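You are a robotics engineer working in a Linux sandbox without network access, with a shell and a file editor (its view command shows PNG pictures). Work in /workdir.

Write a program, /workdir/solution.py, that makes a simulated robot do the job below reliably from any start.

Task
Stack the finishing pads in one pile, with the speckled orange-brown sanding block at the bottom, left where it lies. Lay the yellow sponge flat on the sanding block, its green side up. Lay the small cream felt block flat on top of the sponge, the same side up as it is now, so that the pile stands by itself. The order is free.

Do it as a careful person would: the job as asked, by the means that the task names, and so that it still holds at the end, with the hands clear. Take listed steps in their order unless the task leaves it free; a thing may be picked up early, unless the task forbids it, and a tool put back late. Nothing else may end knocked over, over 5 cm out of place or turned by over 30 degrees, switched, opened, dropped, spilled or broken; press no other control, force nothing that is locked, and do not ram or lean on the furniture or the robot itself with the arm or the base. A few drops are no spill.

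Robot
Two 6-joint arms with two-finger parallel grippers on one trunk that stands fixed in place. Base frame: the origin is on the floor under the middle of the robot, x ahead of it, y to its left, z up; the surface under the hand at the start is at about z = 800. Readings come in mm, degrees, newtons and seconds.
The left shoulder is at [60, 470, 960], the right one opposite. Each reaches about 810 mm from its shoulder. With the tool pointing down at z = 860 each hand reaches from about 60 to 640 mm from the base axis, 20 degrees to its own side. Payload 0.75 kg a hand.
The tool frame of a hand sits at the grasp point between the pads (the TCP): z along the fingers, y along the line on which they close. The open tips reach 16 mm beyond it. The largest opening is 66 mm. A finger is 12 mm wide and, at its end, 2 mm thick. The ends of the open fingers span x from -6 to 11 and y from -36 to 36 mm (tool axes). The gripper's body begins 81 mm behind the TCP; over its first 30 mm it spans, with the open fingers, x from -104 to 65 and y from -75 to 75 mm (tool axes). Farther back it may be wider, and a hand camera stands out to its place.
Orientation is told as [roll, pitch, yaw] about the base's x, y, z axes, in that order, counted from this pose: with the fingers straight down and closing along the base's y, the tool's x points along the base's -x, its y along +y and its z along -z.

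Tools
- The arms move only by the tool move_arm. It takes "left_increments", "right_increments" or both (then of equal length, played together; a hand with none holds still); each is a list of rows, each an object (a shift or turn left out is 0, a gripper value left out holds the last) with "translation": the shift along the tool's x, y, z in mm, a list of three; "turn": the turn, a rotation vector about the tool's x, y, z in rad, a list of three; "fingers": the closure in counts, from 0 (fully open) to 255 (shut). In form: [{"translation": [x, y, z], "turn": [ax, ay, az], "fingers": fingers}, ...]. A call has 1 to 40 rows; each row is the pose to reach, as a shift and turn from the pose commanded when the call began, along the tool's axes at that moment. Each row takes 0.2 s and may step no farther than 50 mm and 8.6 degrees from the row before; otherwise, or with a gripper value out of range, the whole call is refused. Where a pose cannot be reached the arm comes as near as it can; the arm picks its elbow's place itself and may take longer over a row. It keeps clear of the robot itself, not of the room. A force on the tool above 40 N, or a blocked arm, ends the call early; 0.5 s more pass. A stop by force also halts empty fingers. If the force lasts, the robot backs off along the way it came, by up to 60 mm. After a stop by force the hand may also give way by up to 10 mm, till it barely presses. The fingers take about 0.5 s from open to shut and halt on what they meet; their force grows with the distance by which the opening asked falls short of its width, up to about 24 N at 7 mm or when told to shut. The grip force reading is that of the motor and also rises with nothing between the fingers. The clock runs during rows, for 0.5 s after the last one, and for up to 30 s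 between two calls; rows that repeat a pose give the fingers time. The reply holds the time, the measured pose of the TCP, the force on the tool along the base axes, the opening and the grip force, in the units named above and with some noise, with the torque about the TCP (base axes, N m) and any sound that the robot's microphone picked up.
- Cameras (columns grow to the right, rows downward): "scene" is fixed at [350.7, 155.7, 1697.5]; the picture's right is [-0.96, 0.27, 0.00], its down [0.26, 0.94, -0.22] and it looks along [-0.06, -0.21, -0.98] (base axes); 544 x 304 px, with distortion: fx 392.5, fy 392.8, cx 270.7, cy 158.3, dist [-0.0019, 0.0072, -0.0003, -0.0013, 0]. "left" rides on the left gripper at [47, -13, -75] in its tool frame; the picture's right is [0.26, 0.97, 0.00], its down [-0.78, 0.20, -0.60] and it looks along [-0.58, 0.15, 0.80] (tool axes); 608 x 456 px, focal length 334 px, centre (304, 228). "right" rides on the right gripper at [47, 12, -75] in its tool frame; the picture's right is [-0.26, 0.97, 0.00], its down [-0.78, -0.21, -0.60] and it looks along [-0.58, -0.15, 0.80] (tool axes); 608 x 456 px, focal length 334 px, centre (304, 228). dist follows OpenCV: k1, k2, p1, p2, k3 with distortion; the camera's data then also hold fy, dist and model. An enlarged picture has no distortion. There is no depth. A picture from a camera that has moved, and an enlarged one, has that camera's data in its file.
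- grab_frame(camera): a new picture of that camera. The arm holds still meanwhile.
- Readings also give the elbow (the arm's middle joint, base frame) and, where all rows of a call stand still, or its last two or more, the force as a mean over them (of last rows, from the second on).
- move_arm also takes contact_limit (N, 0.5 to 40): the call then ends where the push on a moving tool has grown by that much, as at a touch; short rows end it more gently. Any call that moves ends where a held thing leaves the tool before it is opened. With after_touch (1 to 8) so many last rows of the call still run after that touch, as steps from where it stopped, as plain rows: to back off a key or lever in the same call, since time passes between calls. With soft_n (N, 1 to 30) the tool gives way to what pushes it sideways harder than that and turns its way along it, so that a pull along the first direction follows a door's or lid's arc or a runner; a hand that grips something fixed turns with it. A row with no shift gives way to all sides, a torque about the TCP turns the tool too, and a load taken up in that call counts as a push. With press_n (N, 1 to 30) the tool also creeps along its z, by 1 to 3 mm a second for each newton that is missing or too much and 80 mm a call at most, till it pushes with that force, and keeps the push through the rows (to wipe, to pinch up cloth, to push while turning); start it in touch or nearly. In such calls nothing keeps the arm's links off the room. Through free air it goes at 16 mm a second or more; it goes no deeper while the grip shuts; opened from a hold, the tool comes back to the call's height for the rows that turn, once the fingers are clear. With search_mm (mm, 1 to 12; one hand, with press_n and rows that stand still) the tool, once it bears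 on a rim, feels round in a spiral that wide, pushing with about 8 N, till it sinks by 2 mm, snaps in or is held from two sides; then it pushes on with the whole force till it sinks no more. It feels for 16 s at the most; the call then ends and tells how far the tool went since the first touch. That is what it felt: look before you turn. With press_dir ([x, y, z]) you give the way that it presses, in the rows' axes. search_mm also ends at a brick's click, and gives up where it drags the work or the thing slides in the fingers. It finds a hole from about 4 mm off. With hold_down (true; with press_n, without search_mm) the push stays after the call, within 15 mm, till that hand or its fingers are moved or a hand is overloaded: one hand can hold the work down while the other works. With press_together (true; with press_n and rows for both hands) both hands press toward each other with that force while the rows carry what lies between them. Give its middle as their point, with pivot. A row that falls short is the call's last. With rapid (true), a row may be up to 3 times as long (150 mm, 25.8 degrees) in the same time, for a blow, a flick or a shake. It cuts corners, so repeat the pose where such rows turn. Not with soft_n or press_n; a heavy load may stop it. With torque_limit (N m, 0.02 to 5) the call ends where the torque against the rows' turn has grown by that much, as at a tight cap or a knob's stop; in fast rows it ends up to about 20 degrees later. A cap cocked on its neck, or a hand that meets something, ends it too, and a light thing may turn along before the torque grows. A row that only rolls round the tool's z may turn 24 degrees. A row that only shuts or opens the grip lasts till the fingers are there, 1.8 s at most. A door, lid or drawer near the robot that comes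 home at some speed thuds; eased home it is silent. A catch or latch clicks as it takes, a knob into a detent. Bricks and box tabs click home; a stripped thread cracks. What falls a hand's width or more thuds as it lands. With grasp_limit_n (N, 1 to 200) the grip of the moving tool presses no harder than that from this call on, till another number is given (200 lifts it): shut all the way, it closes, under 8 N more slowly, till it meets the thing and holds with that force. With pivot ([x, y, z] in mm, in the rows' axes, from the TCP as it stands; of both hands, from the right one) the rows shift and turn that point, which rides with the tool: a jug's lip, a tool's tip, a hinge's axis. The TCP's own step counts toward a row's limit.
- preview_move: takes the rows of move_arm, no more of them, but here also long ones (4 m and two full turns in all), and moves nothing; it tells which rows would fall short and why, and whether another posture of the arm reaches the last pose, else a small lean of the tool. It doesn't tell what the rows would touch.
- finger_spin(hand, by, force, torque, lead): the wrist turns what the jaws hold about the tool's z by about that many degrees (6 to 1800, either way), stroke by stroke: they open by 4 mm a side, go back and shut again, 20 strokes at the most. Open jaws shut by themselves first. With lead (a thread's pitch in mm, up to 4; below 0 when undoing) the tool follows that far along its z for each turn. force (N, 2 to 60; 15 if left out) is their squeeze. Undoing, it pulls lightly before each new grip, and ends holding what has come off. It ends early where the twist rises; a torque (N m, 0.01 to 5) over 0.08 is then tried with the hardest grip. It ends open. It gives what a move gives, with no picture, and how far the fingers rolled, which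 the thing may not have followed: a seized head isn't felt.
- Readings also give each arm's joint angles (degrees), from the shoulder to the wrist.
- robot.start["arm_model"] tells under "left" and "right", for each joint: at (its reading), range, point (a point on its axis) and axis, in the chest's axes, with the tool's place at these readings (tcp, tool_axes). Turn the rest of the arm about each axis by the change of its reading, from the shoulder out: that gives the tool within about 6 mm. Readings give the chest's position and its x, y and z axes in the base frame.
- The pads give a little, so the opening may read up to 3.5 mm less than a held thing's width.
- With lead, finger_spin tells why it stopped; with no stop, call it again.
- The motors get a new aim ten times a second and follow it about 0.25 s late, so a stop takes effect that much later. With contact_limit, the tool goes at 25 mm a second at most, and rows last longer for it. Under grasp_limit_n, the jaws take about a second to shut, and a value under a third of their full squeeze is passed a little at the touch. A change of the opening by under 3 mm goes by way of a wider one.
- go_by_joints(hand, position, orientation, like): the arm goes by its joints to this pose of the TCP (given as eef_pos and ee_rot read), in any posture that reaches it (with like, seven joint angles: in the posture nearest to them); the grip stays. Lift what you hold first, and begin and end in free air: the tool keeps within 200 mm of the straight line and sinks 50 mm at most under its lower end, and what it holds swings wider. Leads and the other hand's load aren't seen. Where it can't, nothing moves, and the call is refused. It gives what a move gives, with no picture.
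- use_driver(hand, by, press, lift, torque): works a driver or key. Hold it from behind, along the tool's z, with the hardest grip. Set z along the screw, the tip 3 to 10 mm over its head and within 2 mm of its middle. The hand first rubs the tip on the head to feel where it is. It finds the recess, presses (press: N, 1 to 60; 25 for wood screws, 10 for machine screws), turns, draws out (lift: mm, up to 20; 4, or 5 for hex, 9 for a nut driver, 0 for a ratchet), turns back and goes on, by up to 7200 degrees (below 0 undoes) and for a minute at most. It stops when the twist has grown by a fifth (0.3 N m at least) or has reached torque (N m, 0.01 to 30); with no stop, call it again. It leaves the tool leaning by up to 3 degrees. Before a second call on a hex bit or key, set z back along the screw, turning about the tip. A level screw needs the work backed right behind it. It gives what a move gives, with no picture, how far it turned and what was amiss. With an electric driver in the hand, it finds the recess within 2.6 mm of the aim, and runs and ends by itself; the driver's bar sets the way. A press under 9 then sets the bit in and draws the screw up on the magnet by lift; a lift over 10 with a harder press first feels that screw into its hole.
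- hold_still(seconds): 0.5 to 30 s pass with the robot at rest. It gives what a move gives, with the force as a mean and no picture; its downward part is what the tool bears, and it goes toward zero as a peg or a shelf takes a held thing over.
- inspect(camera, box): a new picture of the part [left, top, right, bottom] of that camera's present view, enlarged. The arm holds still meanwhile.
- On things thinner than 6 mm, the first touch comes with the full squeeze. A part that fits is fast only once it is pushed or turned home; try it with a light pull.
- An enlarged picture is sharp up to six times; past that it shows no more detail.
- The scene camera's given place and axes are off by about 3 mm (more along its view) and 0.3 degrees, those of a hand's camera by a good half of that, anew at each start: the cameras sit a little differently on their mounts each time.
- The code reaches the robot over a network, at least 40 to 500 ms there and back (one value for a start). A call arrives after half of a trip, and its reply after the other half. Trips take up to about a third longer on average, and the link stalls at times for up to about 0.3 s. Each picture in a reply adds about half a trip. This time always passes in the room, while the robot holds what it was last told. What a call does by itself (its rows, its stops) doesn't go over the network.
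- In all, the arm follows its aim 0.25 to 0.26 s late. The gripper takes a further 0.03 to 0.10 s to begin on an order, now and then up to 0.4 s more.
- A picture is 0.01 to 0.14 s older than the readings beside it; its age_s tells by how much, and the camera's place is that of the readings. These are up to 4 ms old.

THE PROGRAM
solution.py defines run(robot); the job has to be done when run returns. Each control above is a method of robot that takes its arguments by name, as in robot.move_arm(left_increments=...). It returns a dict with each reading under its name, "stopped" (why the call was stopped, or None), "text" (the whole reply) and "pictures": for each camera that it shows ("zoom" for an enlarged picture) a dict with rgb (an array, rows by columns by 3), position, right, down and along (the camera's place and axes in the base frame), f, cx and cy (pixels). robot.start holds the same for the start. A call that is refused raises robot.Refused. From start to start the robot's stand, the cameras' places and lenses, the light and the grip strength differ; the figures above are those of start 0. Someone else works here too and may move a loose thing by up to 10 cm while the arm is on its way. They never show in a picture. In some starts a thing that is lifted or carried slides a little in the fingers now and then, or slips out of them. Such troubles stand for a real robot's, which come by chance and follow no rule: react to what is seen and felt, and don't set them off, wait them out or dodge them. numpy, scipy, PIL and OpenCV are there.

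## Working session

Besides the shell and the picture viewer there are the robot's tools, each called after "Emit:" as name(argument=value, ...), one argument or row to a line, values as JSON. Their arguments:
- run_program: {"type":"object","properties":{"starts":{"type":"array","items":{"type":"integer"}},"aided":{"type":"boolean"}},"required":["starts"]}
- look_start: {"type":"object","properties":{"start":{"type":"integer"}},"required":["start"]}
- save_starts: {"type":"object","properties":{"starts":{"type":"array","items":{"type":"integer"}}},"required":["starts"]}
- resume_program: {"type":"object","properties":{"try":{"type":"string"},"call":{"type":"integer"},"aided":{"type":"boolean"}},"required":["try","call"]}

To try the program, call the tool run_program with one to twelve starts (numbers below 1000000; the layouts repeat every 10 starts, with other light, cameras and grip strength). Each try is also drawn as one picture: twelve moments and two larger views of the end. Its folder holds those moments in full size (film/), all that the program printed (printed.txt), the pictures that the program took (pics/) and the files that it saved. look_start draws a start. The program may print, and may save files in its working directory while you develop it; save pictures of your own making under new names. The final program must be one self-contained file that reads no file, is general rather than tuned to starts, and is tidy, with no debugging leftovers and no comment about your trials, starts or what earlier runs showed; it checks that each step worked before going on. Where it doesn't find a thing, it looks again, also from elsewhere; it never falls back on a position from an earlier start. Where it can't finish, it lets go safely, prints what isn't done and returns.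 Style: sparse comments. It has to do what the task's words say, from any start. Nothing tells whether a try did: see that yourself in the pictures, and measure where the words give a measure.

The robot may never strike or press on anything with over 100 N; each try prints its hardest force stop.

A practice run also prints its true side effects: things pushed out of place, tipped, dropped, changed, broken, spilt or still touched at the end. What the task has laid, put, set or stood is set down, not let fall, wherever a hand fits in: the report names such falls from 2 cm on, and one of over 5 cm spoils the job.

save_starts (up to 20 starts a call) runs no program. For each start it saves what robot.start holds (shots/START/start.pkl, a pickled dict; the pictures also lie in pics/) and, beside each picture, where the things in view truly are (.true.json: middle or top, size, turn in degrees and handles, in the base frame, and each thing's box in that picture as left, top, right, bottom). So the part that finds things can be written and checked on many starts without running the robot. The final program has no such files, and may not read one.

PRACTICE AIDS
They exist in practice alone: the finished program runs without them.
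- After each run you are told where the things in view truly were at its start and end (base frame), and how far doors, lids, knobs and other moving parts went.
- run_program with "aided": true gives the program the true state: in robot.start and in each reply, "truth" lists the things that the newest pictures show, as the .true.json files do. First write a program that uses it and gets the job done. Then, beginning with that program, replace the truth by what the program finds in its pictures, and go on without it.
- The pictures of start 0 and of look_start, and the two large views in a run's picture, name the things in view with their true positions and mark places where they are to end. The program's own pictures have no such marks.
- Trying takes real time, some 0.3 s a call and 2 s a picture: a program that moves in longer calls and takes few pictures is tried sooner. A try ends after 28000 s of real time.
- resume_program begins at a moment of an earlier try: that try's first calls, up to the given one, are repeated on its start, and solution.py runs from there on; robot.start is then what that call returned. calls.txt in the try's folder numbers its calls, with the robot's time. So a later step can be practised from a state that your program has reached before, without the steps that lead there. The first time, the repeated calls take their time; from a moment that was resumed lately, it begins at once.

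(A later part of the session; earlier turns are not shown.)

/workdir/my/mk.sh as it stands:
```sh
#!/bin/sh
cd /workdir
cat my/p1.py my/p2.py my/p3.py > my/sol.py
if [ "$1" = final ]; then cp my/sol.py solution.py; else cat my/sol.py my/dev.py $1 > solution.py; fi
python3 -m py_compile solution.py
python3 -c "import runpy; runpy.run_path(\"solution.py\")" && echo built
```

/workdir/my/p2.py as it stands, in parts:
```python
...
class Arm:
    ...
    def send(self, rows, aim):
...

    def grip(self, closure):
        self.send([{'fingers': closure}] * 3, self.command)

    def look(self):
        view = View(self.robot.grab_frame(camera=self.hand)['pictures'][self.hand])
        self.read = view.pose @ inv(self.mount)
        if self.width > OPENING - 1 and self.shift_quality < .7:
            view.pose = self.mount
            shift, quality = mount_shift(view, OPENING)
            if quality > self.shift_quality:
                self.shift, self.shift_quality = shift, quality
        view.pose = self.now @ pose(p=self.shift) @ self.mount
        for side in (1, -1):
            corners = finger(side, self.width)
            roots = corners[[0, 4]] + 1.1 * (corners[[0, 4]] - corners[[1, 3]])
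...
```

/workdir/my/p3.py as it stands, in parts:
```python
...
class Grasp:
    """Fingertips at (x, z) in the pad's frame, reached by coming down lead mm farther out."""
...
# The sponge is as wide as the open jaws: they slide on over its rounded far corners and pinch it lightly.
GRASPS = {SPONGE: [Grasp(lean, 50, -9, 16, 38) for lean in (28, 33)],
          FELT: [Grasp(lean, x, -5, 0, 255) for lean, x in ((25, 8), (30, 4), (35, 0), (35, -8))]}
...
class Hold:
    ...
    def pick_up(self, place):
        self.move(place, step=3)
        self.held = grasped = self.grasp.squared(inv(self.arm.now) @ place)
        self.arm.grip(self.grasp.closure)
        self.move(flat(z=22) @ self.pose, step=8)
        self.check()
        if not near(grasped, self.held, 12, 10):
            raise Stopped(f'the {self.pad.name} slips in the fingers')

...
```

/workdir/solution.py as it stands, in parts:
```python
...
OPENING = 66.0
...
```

Emit:
run_program(
  starts=[3,9,120,110],
  aided=true,
)

```text
start 3: the program ran to its end; ended at 564 s after 331 calls; force stops 0; side effects: none; picture: runs/028_start3/film.png
truly, at the start (base frame, mm): sponge middle [435.0, -180.0, 816.0]; sanding block middle [435.0, 0.0, 815.0], turned -90.0 degrees; hard felt polishing block middle [435.0, 180.0, 811.0], turned -90.0 degrees; left long clamp screw handle middle [651.0, 232.0, 852.0], turned to 0.0 degrees (shut -3888.0, open 216.0); pine scrap middle [590.0, -280.0, 809.0], turned -20.0 degrees; battery pack middle [525.0, -406.0, 826.0], turned -90.0 degrees; right long clamp screw handle middle [656.0, -77.0, 852.0], turned to -0.0 degrees (shut -3024.0, open 1080.0); left long clamp clutch tab middle [689.0, 267.0, 853.0], turned to -0.0 degrees (shut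 0.0, open 9.0); right long clamp clutch tab middle [700.0, -127.0, 853.0], turned to -0.0 degrees (shut 0.0, open 9.0); left long clamp sliding jaw middle [704.0, 284.0, 853.0], slid to 876.5 (shut 68.0, open 1000.0); right long clamp sliding jaw middle [715.0, -142.0, 853.0], slid to 871.4 (shut 68.0, open 1000.0)
truly, at the end (base frame, mm): sponge middle [427.0, -179.0, 816.0]; sanding block middle [435.0, 0.0, 815.0], turned -90.0 degrees; hard felt polishing block middle [435.0, 180.0, 811.0], turned -90.0 degrees; right long clamp screw handle middle [656.0, -77.0, 852.0], turned to -0.0 degrees (shut -3024.0, open 1080.0); pine scrap middle [590.0, -280.0, 809.0], turned -20.0 degrees; right long clamp clutch tab middle [700.0, -127.0, 853.0], turned to -0.0 degrees (shut 0.0, open 9.0); right long clamp sliding jaw middle [715.0, -142.0, 853.0], slid to 871.4 (shut 68.0, open 1000.0); battery pack middle [525.0, -406.0, 826.0], turned -90.0 degrees; right long clamp swivel pad middle [762.0, -85.0, 852.0], slid to -0.0 (shut -21.0, open 8.0); cordless driver middle [618.0, -410.0, 826.0], turned -90.0 degrees; near cross clamp sliding jaw middle [779.0, -178.0, 837.0], slid to 458.2 (shut 68.0, open 1000.0); near cross clamp middle [799.0, -225.0, 837.0], turned -90.0 degrees; driver trigger middle [624.0, -422.0, 826.0], slid to -0.0 (shut 0.0, open 8.0); near cross clamp clutch tab middle [795.0, -193.0, 837.0], turned to -0.0 degrees (shut 0.0, open 9.0); corner block middle [834.0, -72.0, 838.0], turned 0.0 degrees; near cross clamp swivel pad middle [836.0, -136.0, 837.0], slid to 0.0 (shut -15.0, open 14.0)
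truly, parts that move: left long clamp screw handle turns from -3888 (shut) to 216 (open) degrees: 0 at the start, 0 to 0 on the way, 0 at the end; right long clamp screw handle turns from -3024 (shut) to 1080 (open) degrees: -0 at the start, -0 to -0 on the way, -0 at the end; left long clamp clutch tab turns from 0 (shut) to 9 (open) degrees: -0 at the start, -0 to -0 on the way, -0 at the end; right long clamp clutch tab turns from 0 (shut) to 9 (open) degrees: -0 at the start, -0 to -0 on the way, -0 at the end; left long clamp sliding jaw slides from 68 (shut) to 1000 (open) mm: 876.5 at the start, 876.5 to 876.5 on the way, 876.5 at the end; right long clamp sliding jaw slides from 68 (shut) to 1000 (open) mm: 871.4 at the start, 871.4 to 871.4 on the way, 871.4 at the end; driver trigger slides from 0 (shut) to 8 (open) mm: -0 at the start, -0 to -0 on the way, -0 at the end; driver chuck turns from 0 (shut) to 360 (open) degrees: 0 at the start, 0 to 0 on the way, 0 at the end
Not done: the sponge is not known to lie on the sanding block.
Not done: the felt block is not known to lie on the sponge.

start 9: the program ran to its end; ended at 426 s after 331 calls; force stops 0; side effects: none; picture: runs/028_start9/film.png
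truly, at the start (base frame, mm): sponge middle [435.0, -180.0, 816.0]; sanding block middle [435.0, 0.0, 815.0], turned -90.0 degrees; hard felt polishing block middle [435.0, 180.0, 811.0], turned -90.0 degrees; battery pack middle [525.0, -406.0, 826.0], turned -90.0 degrees; pine scrap middle [590.0, -280.0, 809.0], turned -20.0 degrees; right long clamp screw handle middle [656.0, -77.0, 852.0], turned to -0.0 degrees (shut -3024.0, open 1080.0); cordless driver middle [618.0, -410.0, 826.0], turned -90.0 degrees; driver trigger middle [624.0, -422.0, 826.0], slid to -0.0 (shut 0.0, open 8.0); right long clamp clutch tab middle [700.0, -127.0, 853.0], turned to -0.0 degrees (shut 0.0, open 9.0); right long clamp sliding jaw middle [715.0, -142.0, 853.0], slid to 871.4 (shut 68.0, open 1000.0)
truly, at the end (base frame, mm): sponge middle [420.0, -183.0, 816.0]; sanding block middle [435.0, 0.0, 815.0], turned -90.0 degrees; hard felt polishing block middle [435.0, 180.0, 811.0], turned -90.0 degrees; pine scrap middle [590.0, -280.0, 809.0], turned -20.0 degrees; right long clamp screw handle middle [656.0, -77.0, 852.0], turned to -0.0 degrees (shut -3024.0, open 1080.0); right long clamp sliding jaw middle [715.0, -142.0, 853.0], slid to 871.4 (shut 68.0, open 1000.0); battery pack middle [525.0, -406.0, 826.0], turned -90.0 degrees; right long clamp swivel pad middle [762.0, -85.0, 852.0], slid to -0.0 (shut -21.0, open 8.0); cordless driver middle [618.0, -410.0, 826.0], turned -90.0 degrees; driver trigger middle [624.0, -422.0, 826.0], slid to -0.0 (shut 0.0, open 8.0); near cross clamp middle [799.0, -225.0, 837.0], turned -90.0 degrees; corner block middle [834.0, -72.0, 838.0], turned 0.0 degrees; left long clamp screw handle middle [651.0, 232.0, 852.0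], turned to 0.0 degrees (shut -3888.0, open 216.0); left long clamp clutch tab middle [689.0, 267.0, 853.0], turned to -0.0 degrees (shut 0.0, open 9.0)
truly, parts that move: right long clamp screw handle turns from -3024 (shut) to 1080 (open) degrees: -0 at the start, -0 to -0 on the way, -0 at the end; driver trigger slides from 0 (shut) to 8 (open) mm: -0 at the start, -0 to -0 on the way, -0 at the end; right long clamp clutch tab turns from 0 (shut) to 9 (open) degrees: -0 at the start, -0 to -0 on the way, -0 at the end; right long clamp sliding jaw slides from 68 (shut) to 1000 (open) mm: 871.4 at the start, 871.4 to 871.4 on the way, 871.4 at the end; left long clamp screw handle turns from -3888 (shut) to 216 (open) degrees: 0 at the start, 0 to 0 on the way, 0 at the end; left long clamp clutch tab turns from 0 (shut) to 9 (open) degrees: -0 at the start, -0 to -0 on the way, -0 at the end; right long clamp swivel pad slides from -21 (shut) to 8 (open) mm: -0 at the start, -0 to -0 on the way, -0 at the end; near cross clamp sliding jaw slides from 68 (shut) to 1000 (open) mm: 458.2 at the start, 458.2 to 458.2 on the way, 458.2 at the end
Not done: the sponge is not known to lie on the sanding block.
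Not done: the felt block is not known to lie on the sponge.

start 120: the program ran to its end; ended at 495 s after 319 calls; force stops 0; side effects: none; picture: runs/028_start120/film.png
truly, at the start (base frame, mm): sponge middle [435.0, -180.0, 816.0]; sanding block middle [435.0, 0.0, 815.0], turned -90.0 degrees; hard felt polishing block middle [435.0, 180.0, 811.0], turned -90.0 degrees; left long clamp screw handle middle [651.0, 232.0, 852.0], turned to 0.0 degrees (shut -3888.0, open 216.0); right long clamp screw handle middle [656.0, -77.0, 852.0], turned to -0.0 degrees (shut -3024.0, open 1080.0); pine scrap middle [590.0, -280.0, 809.0], turned -20.0 degrees; battery pack middle [525.0, -406.0, 826.0], turned -90.0 degrees; left long clamp clutch tab middle [689.0, 267.0, 853.0], turned to -0.0 degrees (shut 0.0, open 9.0); left long clamp sliding jaw middle [704.0, 284.0, 853.0], slid to 876.5 (shut 68.0, open 1000.0); right long clamp clutch tab middle [700.0, -127.0, 853.0], turned to -0.0 degrees (shut 0.0, open 9.0); right long clamp sliding jaw middle [715.0, -142.0, 853.0], slid to 871.4 (shut 68.0, open 1000.0)
truly, at the end (base frame, mm): sponge middle [432.0, -179.0, 816.0]; sanding block middle [435.0, 0.0, 815.0], turned -90.0 degrees; hard felt polishing block middle [435.0, 180.0, 811.0], turned -90.0 degrees; right long clamp screw handle middle [656.0, -77.0, 852.0], turned to -0.0 degrees (shut -3024.0, open 1080.0); pine scrap middle [590.0, -280.0, 809.0], turned -20.0 degrees; right long clamp clutch tab middle [700.0, -127.0, 853.0], turned to -0.0 degrees (shut 0.0, open 9.0); right long clamp sliding jaw middle [715.0, -142.0, 853.0], slid to 871.4 (shut 68.0, open 1000.0); battery pack middle [525.0, -406.0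, 826.0], turned -90.0 degrees; right long clamp swivel pad middle [762.0, -85.0, 852.0], slid to -0.0 (shut -21.0, open 8.0); cordless driver middle [618.0, -410.0, 826.0], turned -90.0 degrees; near cross clamp sliding jaw middle [779.0, -178.0, 837.0], slid to 458.2 (shut 68.0, open 1000.0); near cross clamp middle [799.0, -225.0, 837.0], turned -90.0 degrees; driver trigger middle [624.0, -422.0, 826.0], slid to -0.0 (shut 0.0, open 8.0); near cross clamp clutch tab middle [795.0, -193.0, 837.0], turned to -0.0 degrees (shut 0.0, open 9.0); corner block middle [834.0, -72.0, 838.0], turned 0.0 degrees; near cross clamp swivel pad middle [836.0, -136.0, 837.0], slid to 0.0 (shut -15.0, open 14.0)
truly, parts that move: left long clamp screw handle turns from -3888 (shut) to 216 (open) degrees: 0 at the start, 0 to 0 on the way, 0 at the end; right long clamp screw handle turns from -3024 (shut) to 1080 (open) degrees: -0 at the start, -0 to -0 on the way, -0 at the end; left long clamp clutch tab turns from 0 (shut) to 9 (open) degrees: -0 at the start, -0 to -0 on the way, -0 at the end; left long clamp sliding jaw slides from 68 (shut) to 1000 (open) mm: 876.5 at the start, 876.5 to 876.5 on the way, 876.5 at the end; right long clamp clutch tab turns from 0 (shut) to 9 (open) degrees: -0 at the start, -0 to -0 on the way, -0 at the end; right long clamp sliding jaw slides from 68 (shut) to 1000 (open) mm: 871.4 at the start, 871.4 to 871.4 on the way, 871.4 at the end; driver trigger slides from 0 (shut) to 8 (open) mm: -0 at the start, -0 to -0 on the way, -0 at the end; driver chuck turns from 0 (shut) to 360 (open) degrees: 0 at the start, 0 to 0 on the way, 0 at the end
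Not done: the sponge is not known to lie on the sanding block.
Not done: the felt block is not known to lie on the sponge.

start 110: the program ran to its end; ended at 491 s after 331 calls; force stops 0; side effects: none; picture: runs/028_start110/film.png
truly, at the start (base frame, mm): sponge middle [435.0, -180.0, 816.0]; sanding block middle [435.0, 0.0, 815.0], turned -90.0 degrees; hard felt polishing block middle [435.0, 180.0, 811.0], turned -90.0 degrees; left long clamp screw handle middle [651.0, 232.0, 852.0], turned to 0.0 degrees (shut -3888.0, open 216.0); pine scrap middle [590.0, -280.0, 809.0], turned -20.0 degrees; battery pack middle [525.0, -406.0, 826.0], turned -90.0 degrees; right long clamp screw handle middle [656.0, -77.0, 852.0], turned to -0.0 degrees (shut -3024.0, open 1080.0); left long clamp clutch tab middle [689.0, 267.0, 853.0], turned to -0.0 degrees (shut 0.0, open 9.0); right long clamp clutch tab middle [700.0, -127.0, 853.0], turned to -0.0 degrees (shut 0.0, open 9.0); left long clamp sliding jaw middle [704.0, 284.0, 853.0], slid to 876.5 (shut 68.0, open 1000.0); right long clamp sliding jaw middle [715.0, -141.0, 853.0], slid to 871.4 (shut 68.0, open 1000.0)
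truly, at the end (base frame, mm): sponge middle [430.0, -182.0, 816.0]; sanding block middle [435.0, 0.0, 815.0], turned -90.0 degrees; hard felt polishing block middle [435.0, 180.0, 811.0], turned -90.0 degrees; right long clamp screw handle middle [656.0, -77.0, 852.0], turned to -0.0 degrees (shut -3024.0, open 1080.0); pine scrap middle [590.0, -280.0, 809.0], turned -20.0 degrees; right long clamp clutch tab middle [700.0, -127.0, 853.0], turned to -0.0 degrees (shut 0.0, open 9.0); right long clamp sliding jaw middle [715.0, -141.0, 853.0], slid to 871.4 (shut 68.0, open 1000.0); right long clamp swivel pad middle [762.0, -85.0, 852.0], slid to -0.0 (shut -21.0, open 8.0); near cross clamp sliding jaw middle [779.0, -178.0, 837.0], slid to 458.2 (shut 68.0, open 1000.0); near cross clamp middle [799.0, -225.0, 837.0], turned -90.0 degrees; near cross clamp clutch tab middle [795.0, -193.0, 837.0], turned to -0.0 degrees (shut 0.0, open 9.0); corner block middle [834.0, -72.0, 838.0], turned 0.0 degrees; near cross clamp swivel pad middle [836.0, -136.0, 837.0], slid to 0.0 (shut -15.0, open 14.0); left long clamp screw handle middle [651.0, 232.0, 852.0], turned to 0.0 degrees (shut -3888.0, open 216.0); near cross clamp screw handle middle [836.0, -240.0, 837.0], turned to 0.0 degrees (shut -2131.0, open 1973.0); left long clamp clutch tab middle [689.0, 267.0, 853.0], turned to -0.0 degrees (shut 0.0, open 9.0)
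truly, parts that move: left long clamp screw handle turns from -3888 (shut) to 216 (open) degrees: 0 at the start, 0 to 0 on the way, 0 at the end; right long clamp screw handle turns from -3024 (shut) to 1080 (open) degrees: -0 at the start, -0 to -0 on the way, -0 at the end; left long clamp clutch tab turns from 0 (shut) to 9 (open) degrees: -0 at the start, -0 to -0 on the way, -0 at the end; right long clamp clutch tab turns from 0 (shut) to 9 (open) degrees: -0 at the start, -0 to -0 on the way, -0 at the end; left long clamp sliding jaw slides from 68 (shut) to 1000 (open) mm: 876.5 at the start, 876.5 to 876.5 on the way, 876.5 at the end; right long clamp sliding jaw slides from 68 (shut) to 1000 (open) mm: 871.4 at the start, 871.4 to 871.4 on the way, 871.4 at the end; right long clamp swivel pad slides from -21 (shut) to 8 (open) mm: -0 at the start, -0 to -0 on the way, -0 at the end; near cross clamp sliding jaw slides from 68 (shut) to 1000 (open) mm: 458.2 at the start, 458.2 to 458.2 on the way, 458.2 at the end
Not done: the sponge is not known to lie on the sanding block.
Not done: the felt block is not known to lie on the sponge.
```

```bash
cd /workdir && for s in 3 9 120 110; do echo == $s; grep EXP runs/028_start$s/out.txt | sed 's/.*EXP //; s/  */ /g' | sort -s -k1,1; done
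```

```text
== 3
-50 p 2 3 w2 53.0 53.0
-50 p 1 -2 w2 50.5 56.7
-50 stopped stopped in row 3 (right hand): the held thing left the tool;
-50 p -4 -5 w2 53.7 56.1
-50 p 0 1 w2 53.4 51.4
-50 p -1 1 w2 56.1 50.8
38 p 0 0 w2 56.2 54.4 53.8 56.2 56.2
38 p 1 1 w2 56.0 59.2 53.9 56.0 56.0
38 p -0 -0 w2 56.4 56.4 56.4
38 p 1 1 w2 55.8 54.1 53.6 55.8 55.8
38 p 0 0 w2 56.1 56.3 56.3
46 p 2 2 w2 54.3 52.7 57.6 54.4 54.4
46 p 2 2 w2 54.5 54.5 54.5
46 p 2 2 w2 54.6 54.6 54.6
46 p -0 -1 w2 54.3 56.7 52.1 54.5 54.5
46 p 1 1 w2 56.4 54.6 54.6
== 9
-50 p 1 0 w2 53.7 55.7
-50 p -1 0 w2 53.3 53.8
-50 p 0 -1 w2 52.1 52.0
-50 p 1 1 w2 53.2 49.7
-50 p 0 0 w2 53.2 56.2
38 p -0 -0 w2 56.4 56.4 56.4
38 p 0 0 w2 56.3 56.3 56.3
38 p -0 -0 w2 56.4 56.4 56.4
38 p -0 -0 w2 56.1 56.1 56.1
38 p -0 -0 w2 56.3 56.3 56.3
46 p 1 1 w2 54.5 54.5 54.5
46 p 1 1 w2 54.3 53.3 52.8 54.3 54.3
46 p 1 1 w2 54.4 51.5 52.6 54.4 54.4
46 p 1 1 w2 54.1 56.8 57.4 56.7 51.8 54.1 54.1
46 p 1 1 w2 54.5 54.8 54.8 51.6 51.8 54.5 54.5
== 120
-50 p 1 1 w2 53.6 53.6
-50 p 1 1 w2 53.3 53.3
-50 p -3 -3 w2 52.0 56.2
-50 p 1 1 w2 53.6 53.8
-50 p 1 2 w2 53.6 53.6
38 p -0 -0 w2 56.3 56.3 56.3
38 p -14 -13 w2 59.2 56.3 56.3
38 p -0 -0 w2 56.4 54.7 58.8 56.4 56.4
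38 p -8 -8 w2 56.8 56.6 56.6
38 p -8 -8 w2 56.2 58.9 55.3 56.2 56.2
46 p 1 1 w2 54.5 54.5 54.5
46 p 1 1 w2 54.6 54.6 54.6
46 p 1 1 w2 54.3 54.3 54.3
46 p 1 1 w2 54.1 54.1 54.1
46 p 1 1 w2 54.6 54.6 54.6
== 110
-50 p 1 0 w2 53.5 51.9
-50 p 1 1 w2 53.8 53.8
-50 p 0 1 w2 53.6 53.6
-50 p 0 1 w2 53.7 53.7
-50 p -2 -1 w2 51.1 53.4
38 p -1 -1 w2 56.0 56.0 56.0
38 p -1 -1 w2 56.4 55.4 59.0 56.4 56.4
38 p -1 -1 w2 56.3 55.3 58.2 56.3 56.3
38 p -0 -16 w2 53.9 55.2 55.2 56.4 56.4
38 p -1 -0 w2 56.1 59.3 54.8 56.1 56.1
46 p 0 1 w2 54.4 54.4 54.4
46 p 0 -2 w2 54.2 54.7 54.7
46 p 0 1 w2 54.5 54.8 54.8 55.6 53.4 54.4 54.4
46 p 0 1 w2 53.9 54.4 54.4
46 p 0 0 w2 54.5 54.5 54.5
```

```bash
cd /workdir && python3 - <<'EOF'
s=open('my/p2.py').read()
old='''    def grip(self, closure):
        self.send([{'fingers': closure}] * 3, self.command)
'''
new='''    def grip(self, closure):
        self.send([{'fingers': closure}] * 3, self.command)
        return self.width

    def pinch(self, closure):
        """Shut on a pad. On a soft one the jaws may hunt round their aim; then they open and shut afresh."""
        aim = OPENING * (1 - closure / 255)
        for _ in range(5):
            misses = [abs(self.grip(closure) - aim) for _ in range(2)]
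            if max(misses) < .85 or min(misses) > 10:
                return
            self.grip(0)
        self.grip(closure)
'''
assert old in s
open('my/p2.py','w').write(s.replace(old,new))
s=open('my/p3.py').read()
for a,b in (("Grasp(lean, 50, -9, 16, 38)","Grasp(lean, 50, -9, 16, 46)"),("self.arm.grip(self.grasp.closure)","self.arm.pinch(self.grasp.closure)")):
    assert a in s
    s=s.replace(a,b)
open('my/p3.py','w').write(s)
EOF
my/mk.sh final; wc -l solution.py
```

```text
built
920 solution.py
```

Emit:
run_program(
  starts=[5864,3,20151,31262,42373,53484,64595,75606],
)

```text
start 5864: the program ran to its end; ended at 105 s after 60 calls; force stops 0; side effects: none; picture: runs/029_start5864/film.png
truly, at the start (base frame, mm): sponge middle [485.0, -230.0, 816.0]; sanding block middle [485.0, -50.0, 815.0], turned -90.0 degrees; hard felt polishing block middle [485.0, 130.0, 811.0], turned -90.0 degrees; battery pack middle [575.0, -456.0, 826.0], turned -90.0 degrees; pine scrap middle [640.0, -330.0, 809.0], turned -20.0 degrees; cordless driver middle [668.0, -460.0, 826.0], turned -90.0 degrees; driver trigger middle [674.0, -472.0, 826.0], slid to -0.0 (shut 0.0, open 8.0); right long clamp screw handle middle [706.0, -127.0, 852.0], turned to -0.0 degrees (shut -3024.0, open 1080.0); driver chuck middle [715.0, -541.0, 826.0], turned to 0.0 degrees (shut 0.0, open 360.0); right long clamp clutch tab middle [750.0, -177.0, 853.0], turned to -0.0 degrees (shut 0.0, open 9.0); right long clamp sliding jaw middle [765.0, -192.0, 853.0], slid to 871.4 (shut 68.0, open 1000.0); pine block with screws middle [605.0, -700.0, 819.0], turned -90.0 degrees; near cross clamp sliding jaw middle [829.0, -228.0, 837.0], slid to 458.2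 (shut 68.0, open 1000.0); near cross clamp clutch tab middle [845.0, -243.0, 837.0], turned to -0.0 degrees (shut 0.0, open 9.0); right long clamp swivel pad middle [812.0, -135.0, 852.0], slid to -0.0 (shut -21.0, open 8.0)
truly, at the end (base frame, mm): sponge middle [486.0, -49.0, 846.0]; sanding block middle [485.0, -50.0, 815.0], turned -90.0 degrees; hard felt polishing block middle [495.0, -45.0, 873.0], turned -81.0 degrees; battery pack middle [575.0, -456.0, 826.0], turned -90.0 degrees; pine scrap middle [640.0, -330.0, 809.0], turned -20.0 degrees; driver trigger middle [674.0, -472.0, 826.0], slid to -0.0 (shut 0.0, open 8.0)
truly, parts that move: driver trigger slides from 0 (shut) to 8 (open) mm: -0 at the start, -0 to -0 on the way, -0 at the end; right long clamp screw handle turns from -3024 (shut) to 1080 (open) degrees: -0 at the start, -0 to -0 on the way, -0 at the end; driver chuck turns from 0 (shut) to 360 (open) degrees: 0 at the start, 0 to 0 on the way, 0 at the end; right long clamp clutch tab turns from 0 (shut) to 9 (open) degrees: -0 at the start, -0 to -0 on the way, -0 at the end; right long clamp sliding jaw slides from 68 (shut) to 1000 (open) mm: 871.4 at the start, 871.4 to 871.4 on the way, 871.4 at the end; near cross clamp sliding jaw slides from 68 (shut) to 1000 (open) mm: 458.2 at the start, 458.2 to 458.2 on the way, 458.2 at the end; near cross clamp clutch tab turns from 0 (shut) to 9 (open) degrees: -0 at the start, -0 to -0 on the way, -0 at the end; right long clamp swivel pad slides from -21 (shut) to 8 (open) mm: -0 at the start, -0 to -0 on the way, -0 at the end
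The pile stands.

start 3: the program ran to its end; ended at 130 s after 66 calls; force stops 0; side effects: none; picture: runs/029_start3/film.png
truly, at the start (base frame, mm): sponge middle [435.0, -180.0, 816.0]; sanding block middle [435.0, 0.0, 815.0], turned -90.0 degrees; hard felt polishing block middle [435.0, 180.0, 811.0], turned -90.0 degrees; left long clamp screw handle middle [651.0, 232.0, 852.0], turned to 0.0 degrees (shut -3888.0, open 216.0); pine scrap middle [590.0, -280.0, 809.0], turned -20.0 degrees; battery pack middle [525.0, -406.0, 826.0], turned -90.0 degrees; right long clamp screw handle middle [656.0, -77.0, 852.0], turned to -0.0 degrees (shut -3024.0, open 1080.0); left long clamp clutch tab middle [689.0, 267.0, 853.0], turned to -0.0 degrees (shut 0.0, open 9.0); right long clamp clutch tab middle [700.0, -127.0, 853.0], turned to -0.0 degrees (shut 0.0, open 9.0); left long clamp sliding jaw middle [704.0, 284.0, 853.0], slid to 876.5 (shut 68.0, open 1000.0); right long clamp sliding jaw middle [715.0, -142.0, 853.0], slid to 871.4 (shut 68.0, open 1000.0)
truly, at the end (base frame, mm): sponge middle [437.0, 0.0, 846.0]; sanding block middle [435.0, 0.0, 815.0], turned -90.0 degrees; hard felt polishing block middle [434.0, 0.0, 873.0], turned -91.0 degrees; battery pack middle [525.0, -406.0, 826.0], turned -90.0 degrees; pine scrap middle [590.0, -280.0, 809.0], turned -20.0 degrees; driver trigger middle [624.0, -422.0, 826.0], slid to -0.0 (shut 0.0, open 8.0); cordless driver middle [618.0, -410.0, 826.0], turned -90.0 degrees; pine block with screws middle [555.0, -650.0, 819.0], turned -90.0 degrees; driver chuck middle [665.0, -491.0, 826.0], turned to 0.0 degrees (shut 0.0, open 360.0)
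truly, parts that move: left long clamp screw handle turns from -3888 (shut) to 216 (open) degrees: 0 at the start, 0 to 0 on the way, 0 at the end; right long clamp screw handle turns from -3024 (shut) to 1080 (open) degrees: -0 at the start, -0 to -0 on the way, -0 at the end; left long clamp clutch tab turns from 0 (shut) to 9 (open) degrees: -0 at the start, -0 to -0 on the way, -0 at the end; right long clamp clutch tab turns from 0 (shut) to 9 (open) degrees: -0 at the start, -0 to -0 on the way, -0 at the end; left long clamp sliding jaw slides from 68 (shut) to 1000 (open) mm: 876.5 at the start, 876.5 to 876.5 on the way, 876.5 at the end; right long clamp sliding jaw slides from 68 (shut) to 1000 (open) mm: 871.4 at the start, 871.4 to 871.4 on the way, 871.4 at the end; driver trigger slides from 0 (shut) to 8 (open) mm: -0 at the start, -0 to -0 on the way, -0 at the end; driver chuck turns from 0 (shut) to 360 (open) degrees: 0 at the start, 0 to 0 on the way, 0 at the end
The pile stands.

start 20151: the program ran to its end; ended at 105 s after 63 calls; force stops 0; side effects: none; picture: runs/029_start20151/film.png
truly, at the start (base frame, mm): sponge middle [485.0, -230.0, 816.0]; sanding block middle [485.0, -50.0, 815.0], turned -90.0 degrees; hard felt polishing block middle [485.0, 130.0, 811.0], turned -90.0 degrees; left long clamp screw handle middle [701.0, 182.0, 852.0], turned to 0.0 degrees (shut -3888.0, open 216.0); right long clamp screw handle middle [706.0, -127.0, 852.0], turned to -0.0 degrees (shut -3024.0, open 1080.0); left long clamp clutch tab middle [739.0, 217.0, 853.0], turned to -0.0 degrees (shut 0.0, open 9.0)
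truly, at the end (base frame, mm): sponge middle [487.0, -47.0, 846.0]; sanding block middle [485.0, -50.0, 815.0], turned -90.0 degrees; hard felt polishing block middle [487.0, -47.0, 873.0], turned -84.0 degrees; battery pack middle [575.0, -456.0, 826.0], turned -90.0 degrees; pine scrap middle [640.0, -330.0, 809.0], turned -20.0 degrees
truly, parts that move: left long clamp screw handle turns from -3888 (shut) to 216 (open) degrees: 0 at the start, 0 to 0 on the way, 0 at the end; right long clamp screw handle turns from -3024 (shut) to 1080 (open) degrees: -0 at the start, -0 to -0 on the way, -0 at the end; left long clamp clutch tab turns from 0 (shut) to 9 (open) degrees: -0 at the start, -0 to -0 on the way, -0 at the end; driver trigger slides from 0 (shut) to 8 (open) mm: -0 at the start, -0 to -0 on the way, -0 at the end; right long clamp clutch tab turns from 0 (shut) to 9 (open) degrees: -0 at the start, -0 to -0 on the way, -0 at the end; right long clamp sliding jaw slides from 68 (shut) to 1000 (open) mm: 871.4 at the start, 871.4 to 871.4 on the way, 871.4 at the end; right long clamp swivel pad slides from -21 (shut) to 8 (open) mm: -0 at the start, -0 to -0 on the way, -0 at the end; left long clamp sliding jaw slides from 68 (shut) to 1000 (open) mm: 876.5 at the start, 876.5 to 876.5 on the way, 876.5 at the end
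The pile stands.

start 31262: the program ran to its end; ended at 107 s after 60 calls; force stops 0; side effects: none; picture: runs/029_start31262/film.png
truly, at the start (base frame, mm): sponge middle [435.0, -230.0, 816.0]; sanding block middle [435.0, -50.0, 815.0], turned -90.0 degrees; hard felt polishing block middle [435.0, 130.0, 811.0], turned -90.0 degrees; left long clamp screw handle middle [651.0, 182.0, 852.0], turned to 0.0 degrees (shut -3888.0, open 216.0); right long clamp screw handle middle [656.0, -127.0, 852.0], turned to -0.0 degrees (shut -3024.0, open 1080.0); battery pack middle [525.0, -456.0, 826.0], turned -90.0 degrees; pine scrap middle [590.0, -330.0, 809.0], turned -20.0 degrees; left long clamp clutch tab middle [689.0, 217.0, 853.0], turned to -0.0 degrees (shut 0.0, open 9.0); left long clamp sliding jaw middle [704.0, 234.0, 853.0], slid to 876.5 (shut 68.0, open 1000.0); right long clamp clutch tab middle [700.0, -177.0, 853.0], turned to -0.0 degrees (shut 0.0, open 9.0); left long clamp swivel pad middle [758.0, 176.0, 852.0], slid to 0.0 (shut -27.0, open 2.0); cordless driver middle [618.0, -460.0, 826.0], turned -90.0 degrees; driver trigger middle [624.0, -472.0, 826.0], slid to -0.0 (shut 0.0, open 8.0)
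truly, at the end (base frame, mm): sponge middle [437.0, -51.0, 846.0]; sanding block middle [435.0, -50.0, 815.0], turned -90.0 degrees; hard felt polishing block middle [439.0, -49.0, 873.0], turned -90.0 degrees; battery pack middle [525.0, -456.0, 826.0], turned -90.0 degrees; pine scrap middle [590.0, -330.0, 809.0], turned -20.0 degrees; driver trigger middle [624.0, -472.0, 826.0], slid to -0.0 (shut 0.0, open 8.0); cordless driver middle [618.0, -460.0, 826.0], turned -90.0 degrees
truly, parts that move: left long clamp screw handle turns from -3888 (shut) to 216 (open) degrees: 0 at the start, 0 to 0 on the way, 0 at the end; right long clamp screw handle turns from -3024 (shut) to 1080 (open) degrees: -0 at the start, -0 to -0 on the way, -0 at the end; left long clamp clutch tab turns from 0 (shut) to 9 (open) degrees: -0 at the start, -0 to -0 on the way, -0 at the end; left long clamp sliding jaw slides from 68 (shut) to 1000 (open) mm: 876.5 at the start, 876.5 to 876.5 on the way, 876.5 at the end; right long clamp clutch tab turns from 0 (shut) to 9 (open) degrees: -0 at the start, -0 to -0 on the way, -0 at the end; left long clamp swivel pad slides from -27 (shut) to 2 (open) mm: 0 at the start, 0 to 0 on the way, 0 at the end; driver trigger slides from 0 (shut) to 8 (open) mm: -0 at the start, -0 to -0 on the way, -0 at the end; right long clamp sliding jaw slides from 68 (shut) to 1000 (open) mm: 871.4 at the start, 871.4 to 871.4 on the way, 871.4 at the end
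The pile stands.

start 42373: the program ran to its end; ended at 103 s after 60 calls; force stops 0; side effects: none; picture: runs/029_start42373/film.png
truly, at the start (base frame, mm): sponge middle [435.0, -180.0, 816.0]; sanding block middle [435.0, 0.0, 815.0], turned -90.0 degrees; hard felt polishing block middle [435.0, 180.0, 811.0], turned -90.0 degrees; battery pack middle [525.0, -406.0, 826.0], turned -90.0 degrees; pine scrap middle [590.0, -280.0, 809.0], turned -20.0 degrees; right long clamp screw handle middle [656.0, -77.0, 852.0], turned to -0.0 degrees (shut -3024.0, open 1080.0); left long clamp screw handle middle [651.0, 232.0, 852.0], turned to 0.0 degrees (shut -3888.0, open 216.0); right long clamp clutch tab middle [700.0, -127.0, 853.0], turned to -0.0 degrees (shut 0.0, open 9.0)
truly, at the end (base frame, mm): sponge middle [437.0, 0.0, 846.0]; sanding block middle [435.0, 0.0, 815.0], turned -90.0 degrees; hard felt polishing block middle [435.0, 0.0, 873.0], turned -91.0 degrees; left long clamp screw handle middle [651.0, 232.0, 852.0], turned to 0.0 degrees (shut -3888.0, open 216.0); left long clamp clutch tab middle [689.0, 267.0, 853.0], turned to -0.0 degrees (shut 0.0, open 9.0)
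truly, parts that move: right long clamp screw handle turns from -3024 (shut) to 1080 (open) degrees: -0 at the start, -0 to -0 on the way, -0 at the end; left long clamp screw handle turns from -3888 (shut) to 216 (open) degrees: 0 at the start, 0 to 0 on the way, 0 at the end; right long clamp clutch tab turns from 0 (shut) to 9 (open) degrees: -0 at the start, -0 to -0 on the way, -0 at the end; left long clamp clutch tab turns from 0 (shut) to 9 (open) degrees: -0 at the start, -0 to -0 on the way, -0 at the end; driver trigger slides from 0 (shut) to 8 (open) mm: -0 at the start, -0 to -0 on the way, -0 at the end; driver chuck turns from 0 (shut) to 360 (open) degrees: 0 at the start, 0 to 0 on the way, 0 at the end; right long clamp sliding jaw slides from 68 (shut) to 1000 (open) mm: 871.4 at the start, 871.4 to 871.4 on the way, 871.4 at the end; right long clamp swivel pad slides from -21 (shut) to 8 (open) mm: -0 at the start, -0 to -0 on the way, -0 at the end
The pile stands.

start 53484: the program ran to its end; ended at 95 s after 60 calls; force stops 0; side effects: none; picture: runs/029_start53484/film.png
truly, at the start (base frame, mm): sponge middle [485.0, -230.0, 816.0]; sanding block middle [485.0, -50.0, 815.0], turned -90.0 degrees; hard felt polishing block middle [485.0, 130.0, 811.0], turned -90.0 degrees; battery pack middle [575.0, -456.0, 826.0], turned -90.0 degrees; pine scrap middle [640.0, -330.0, 809.0], turned -20.0 degrees; cordless driver middle [668.0, -460.0, 826.0], turned -90.0 degrees; driver trigger middle [674.0, -472.0, 826.0], slid to -0.0 (shut 0.0, open 8.0); right long clamp screw handle middle [706.0, -127.0, 852.0], turned to -0.0 degrees (shut -3024.0, open 1080.0); left long clamp screw handle middle [701.0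, 182.0, 852.0], turned to 0.0 degrees (shut -3888.0, open 216.0); right long clamp clutch tab middle [750.0, -177.0, 853.0], turned to -0.0 degrees (shut 0.0, open 9.0); right long clamp sliding jaw middle [765.0, -192.0, 853.0], slid to 871.4 (shut 68.0, open 1000.0); brass screw middle [605.0, -640.0, 850.0], turned to 0.0 degrees (shut -1800.0, open 2520.0); driver chuck middle [715.0, -541.0, 826.0], turned to 0.0 degrees (shut 0.0, open 360.0)
truly, at the end (base frame, mm): sponge middle [486.0, -49.0, 846.0]; sanding block middle [485.0, -50.0, 815.0], turned -90.0 degrees; hard felt polishing block middle [493.0, -47.0, 873.0], turned -81.0 degrees
truly, parts that move: driver trigger slides from 0 (shut) to 8 (open) mm: -0 at the start, -0 to -0 on the way, -0 at the end; right long clamp screw handle turns from -3024 (shut) to 1080 (open) degrees: -0 at the start, -0 to -0 on the way, -0 at the end; left long clamp screw handle turns from -3888 (shut) to 216 (open) degrees: 0 at the start, 0 to 0 on the way, 0 at the end; right long clamp clutch tab turns from 0 (shut) to 9 (open) degrees: -0 at the start, -0 to -0 on the way, -0 at the end; right long clamp sliding jaw slides from 68 (shut) to 1000 (open) mm: 871.4 at the start, 871.4 to 871.4 on the way, 871.4 at the end; brass screw turns from -1800 (shut) to 2520 (open) degrees: 0 at the start, 0 to 0 on the way, 0 at the end; driver chuck turns from 0 (shut) to 360 (open) degrees: 0 at the start, 0 to 0 on the way, 0 at the end; right long clamp swivel pad slides from -21 (shut) to 8 (open) mm: -0 at the start, -0 to -0 on the way, -0 at the end
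The pile stands.

start 64595: the program ran to its end; ended at 104 s after 60 calls; force stops 0; side effects: none; picture: runs/029_start64595/film.png
truly, at the start (base frame, mm): sponge middle [435.0, -230.0, 816.0]; sanding block middle [435.0, -50.0, 815.0], turned -90.0 degrees; hard felt polishing block middle [435.0, 130.0, 811.0], turned -90.0 degrees; pine scrap middle [590.0, -330.0, 809.0], turned -20.0 degrees; battery pack middle [525.0, -456.0, 826.0], turned -90.0 degrees; right long clamp screw handle middle [656.0, -127.0, 852.0], turned to -0.0 degrees (shut -3024.0, open 1080.0); left long clamp screw handle middle [651.0, 182.0, 852.0], turned to 0.0 degrees (shut -3888.0, open 216.0); cordless driver middle [618.0, -460.0, 826.0], turned -90.0 degrees; right long clamp clutch tab middle [700.0, -177.0, 853.0], turned to -0.0 degrees (shut 0.0, open 9.0); driver trigger middle [624.0, -472.0, 826.0], slid to -0.0 (shut 0.0, open 8.0); right long clamp sliding jaw middle [715.0, -192.0, 853.0], slid to 871.4 (shut 68.0, open 1000.0); left long clamp clutch tab middle [689.0, 217.0, 853.0], turned to -0.0 degrees (shut 0.0, open 9.0); left long clamp sliding jaw middle [704.0, 234.0, 853.0], slid to 876.5 (shut 68.0, open 1000.0); right long clamp swivel pad middle [762.0, -135.0, 852.0], slid to -0.0 (shut -21.0, open 8.0); near cross clamp sliding jaw middle [779.0, -228.0, 837.0], slid to 458.2 (shut 68.0, open 1000.0); driver chuck middle [665.0, -541.0, 826.0], turned to 0.0 degrees (shut 0.0, open 360.0)
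truly, at the end (base frame, mm): sponge middle [436.0, -49.0, 846.0]; sanding block middle [435.0, -50.0, 815.0], turned -90.0 degrees; hard felt polishing block middle [436.0, -49.0, 873.0], turned -91.0 degrees; left long clamp screw handle middle [651.0, 182.0, 852.0], turned to 0.0 degrees (shut -3888.0, open 216.0)
truly, parts that move: right long clamp screw handle turns from -3024 (shut) to 1080 (open) degrees: -0 at the start, -0 to -0 on the way, -0 at the end; left long clamp screw handle turns from -3888 (shut) to 216 (open) degrees: 0 at the start, 0 to 0 on the way, 0 at the end; right long clamp clutch tab turns from 0 (shut) to 9 (open) degrees: -0 at the start, -0 to -0 on the way, -0 at the end; driver trigger slides from 0 (shut) to 8 (open) mm: -0 at the start, -0 to -0 on the way, -0 at the end; right long clamp sliding jaw slides from 68 (shut) to 1000 (open) mm: 871.4 at the start, 871.4 to 871.4 on the way, 871.4 at the end; left long clamp clutch tab turns from 0 (shut) to 9 (open) degrees: -0 at the start, -0 to -0 on the way, -0 at the end; left long clamp sliding jaw slides from 68 (shut) to 1000 (open) mm: 876.5 at the start, 876.5 to 876.5 on the way, 876.5 at the end; right long clamp swivel pad slides from -21 (shut) to 8 (open) mm: -0 at the start, -0 to -0 on the way, -0 at the end
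The pile stands.

start 75606: the program ran to its end; ended at 94 s after 60 calls; force stops 0; side effects: none; picture: runs/029_start75606/film.png
truly, at the start (base frame, mm): sponge middle [435.0, -180.0, 816.0]; sanding block middle [435.0, 0.0, 815.0], turned -90.0 degrees; hard felt polishing block middle [435.0, 180.0, 811.0], turned -90.0 degrees; left long clamp screw handle middle [651.0, 232.0, 852.0], turned to 0.0 degrees (shut -3888.0, open 216.0); left long clamp clutch tab middle [689.0, 267.0, 853.0], turned to -0.0 degrees (shut 0.0, open 9.0); battery pack middle [525.0, -406.0, 826.0], turned -90.0 degrees; pine scrap middle [590.0, -280.0, 809.0], turned -20.0 degrees; left long clamp sliding jaw middle [704.0, 284.0, 853.0], slid to 876.5 (shut 68.0, open 1000.0); right long clamp screw handle middle [656.0, -77.0, 852.0], turned to -0.0 degrees (shut -3024.0, open 1080.0); left long clamp swivel pad middle [758.0, 226.0, 852.0], slid to 0.0 (shut -27.0, open 2.0); cordless driver middle [618.0, -410.0, 826.0], turned -90.0 degrees; driver trigger middle [624.0, -422.0, 826.0], slid to -0.0 (shut 0.0, open 8.0); right long clamp clutch tab middle [700.0, -127.0, 853.0], turned to -0.0 degrees (shut 0.0, open 9.0); right long clamp sliding jaw middle [715.0, -142.0, 853.0], slid to 871.4 (shut 68.0, open 1000.0)
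truly, at the end (base frame, mm): sponge middle [437.0, 0.0, 846.0]; sanding block middle [435.0, 0.0, 815.0], turned -90.0 degrees; hard felt polishing block middle [436.0, 0.0, 873.0], turned -90.0 degrees; battery pack middle [525.0, -406.0, 826.0], turned -90.0 degrees; pine scrap middle [590.0, -280.0, 809.0], turned -20.0 degrees; driver trigger middle [624.0, -422.0, 826.0], slid to -0.0 (shut 0.0, open 8.0); cordless driver middle [618.0, -410.0, 826.0], turned -90.0 degrees; left long clamp screw handle middle [651.0, 232.0, 852.0], turned to 0.0 degrees (shut -3888.0, open 216.0); left long clamp clutch tab middle [689.0, 267.0, 853.0], turned to -0.0 degrees (shut 0.0, open 9.0); pine block with screws middle [555.0, -650.0, 819.0], turned -90.0 degrees; driver chuck middle [665.0, -491.0, 826.0], turned to 0.0 degrees (shut 0.0, open 360.0)
truly, parts that move: left long clamp screw handle turns from -3888 (shut) to 216 (open) degrees: 0 at the start, 0 to 0 on the way, 0 at the end; left long clamp clutch tab turns from 0 (shut) to 9 (open) degrees: -0 at the start, -0 to -0 on the way, -0 at the end; left long clamp sliding jaw slides from 68 (shut) to 1000 (open) mm: 876.5 at the start, 876.5 to 876.5 on the way, 876.5 at the end; right long clamp screw handle turns from -3024 (shut) to 1080 (open) degrees: -0 at the start, -0 to -0 on the way, -0 at the end; left long clamp swivel pad slides from -27 (shut) to 2 (open) mm: 0 at the start, 0 to 0 on the way, 0 at the end; driver trigger slides from 0 (shut) to 8 (open) mm: -0 at the start, -0 to -0 on the way, -0 at the end; right long clamp clutch tab turns from 0 (shut) to 9 (open) degrees: -0 at the start, -0 to -0 on the way, -0 at the end; right long clamp sliding jaw slides from 68 (shut) to 1000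 (open) mm: 871.4 at the start, 871.4 to 871.4 on the way, 871.4 at the end
The pile stands.
```

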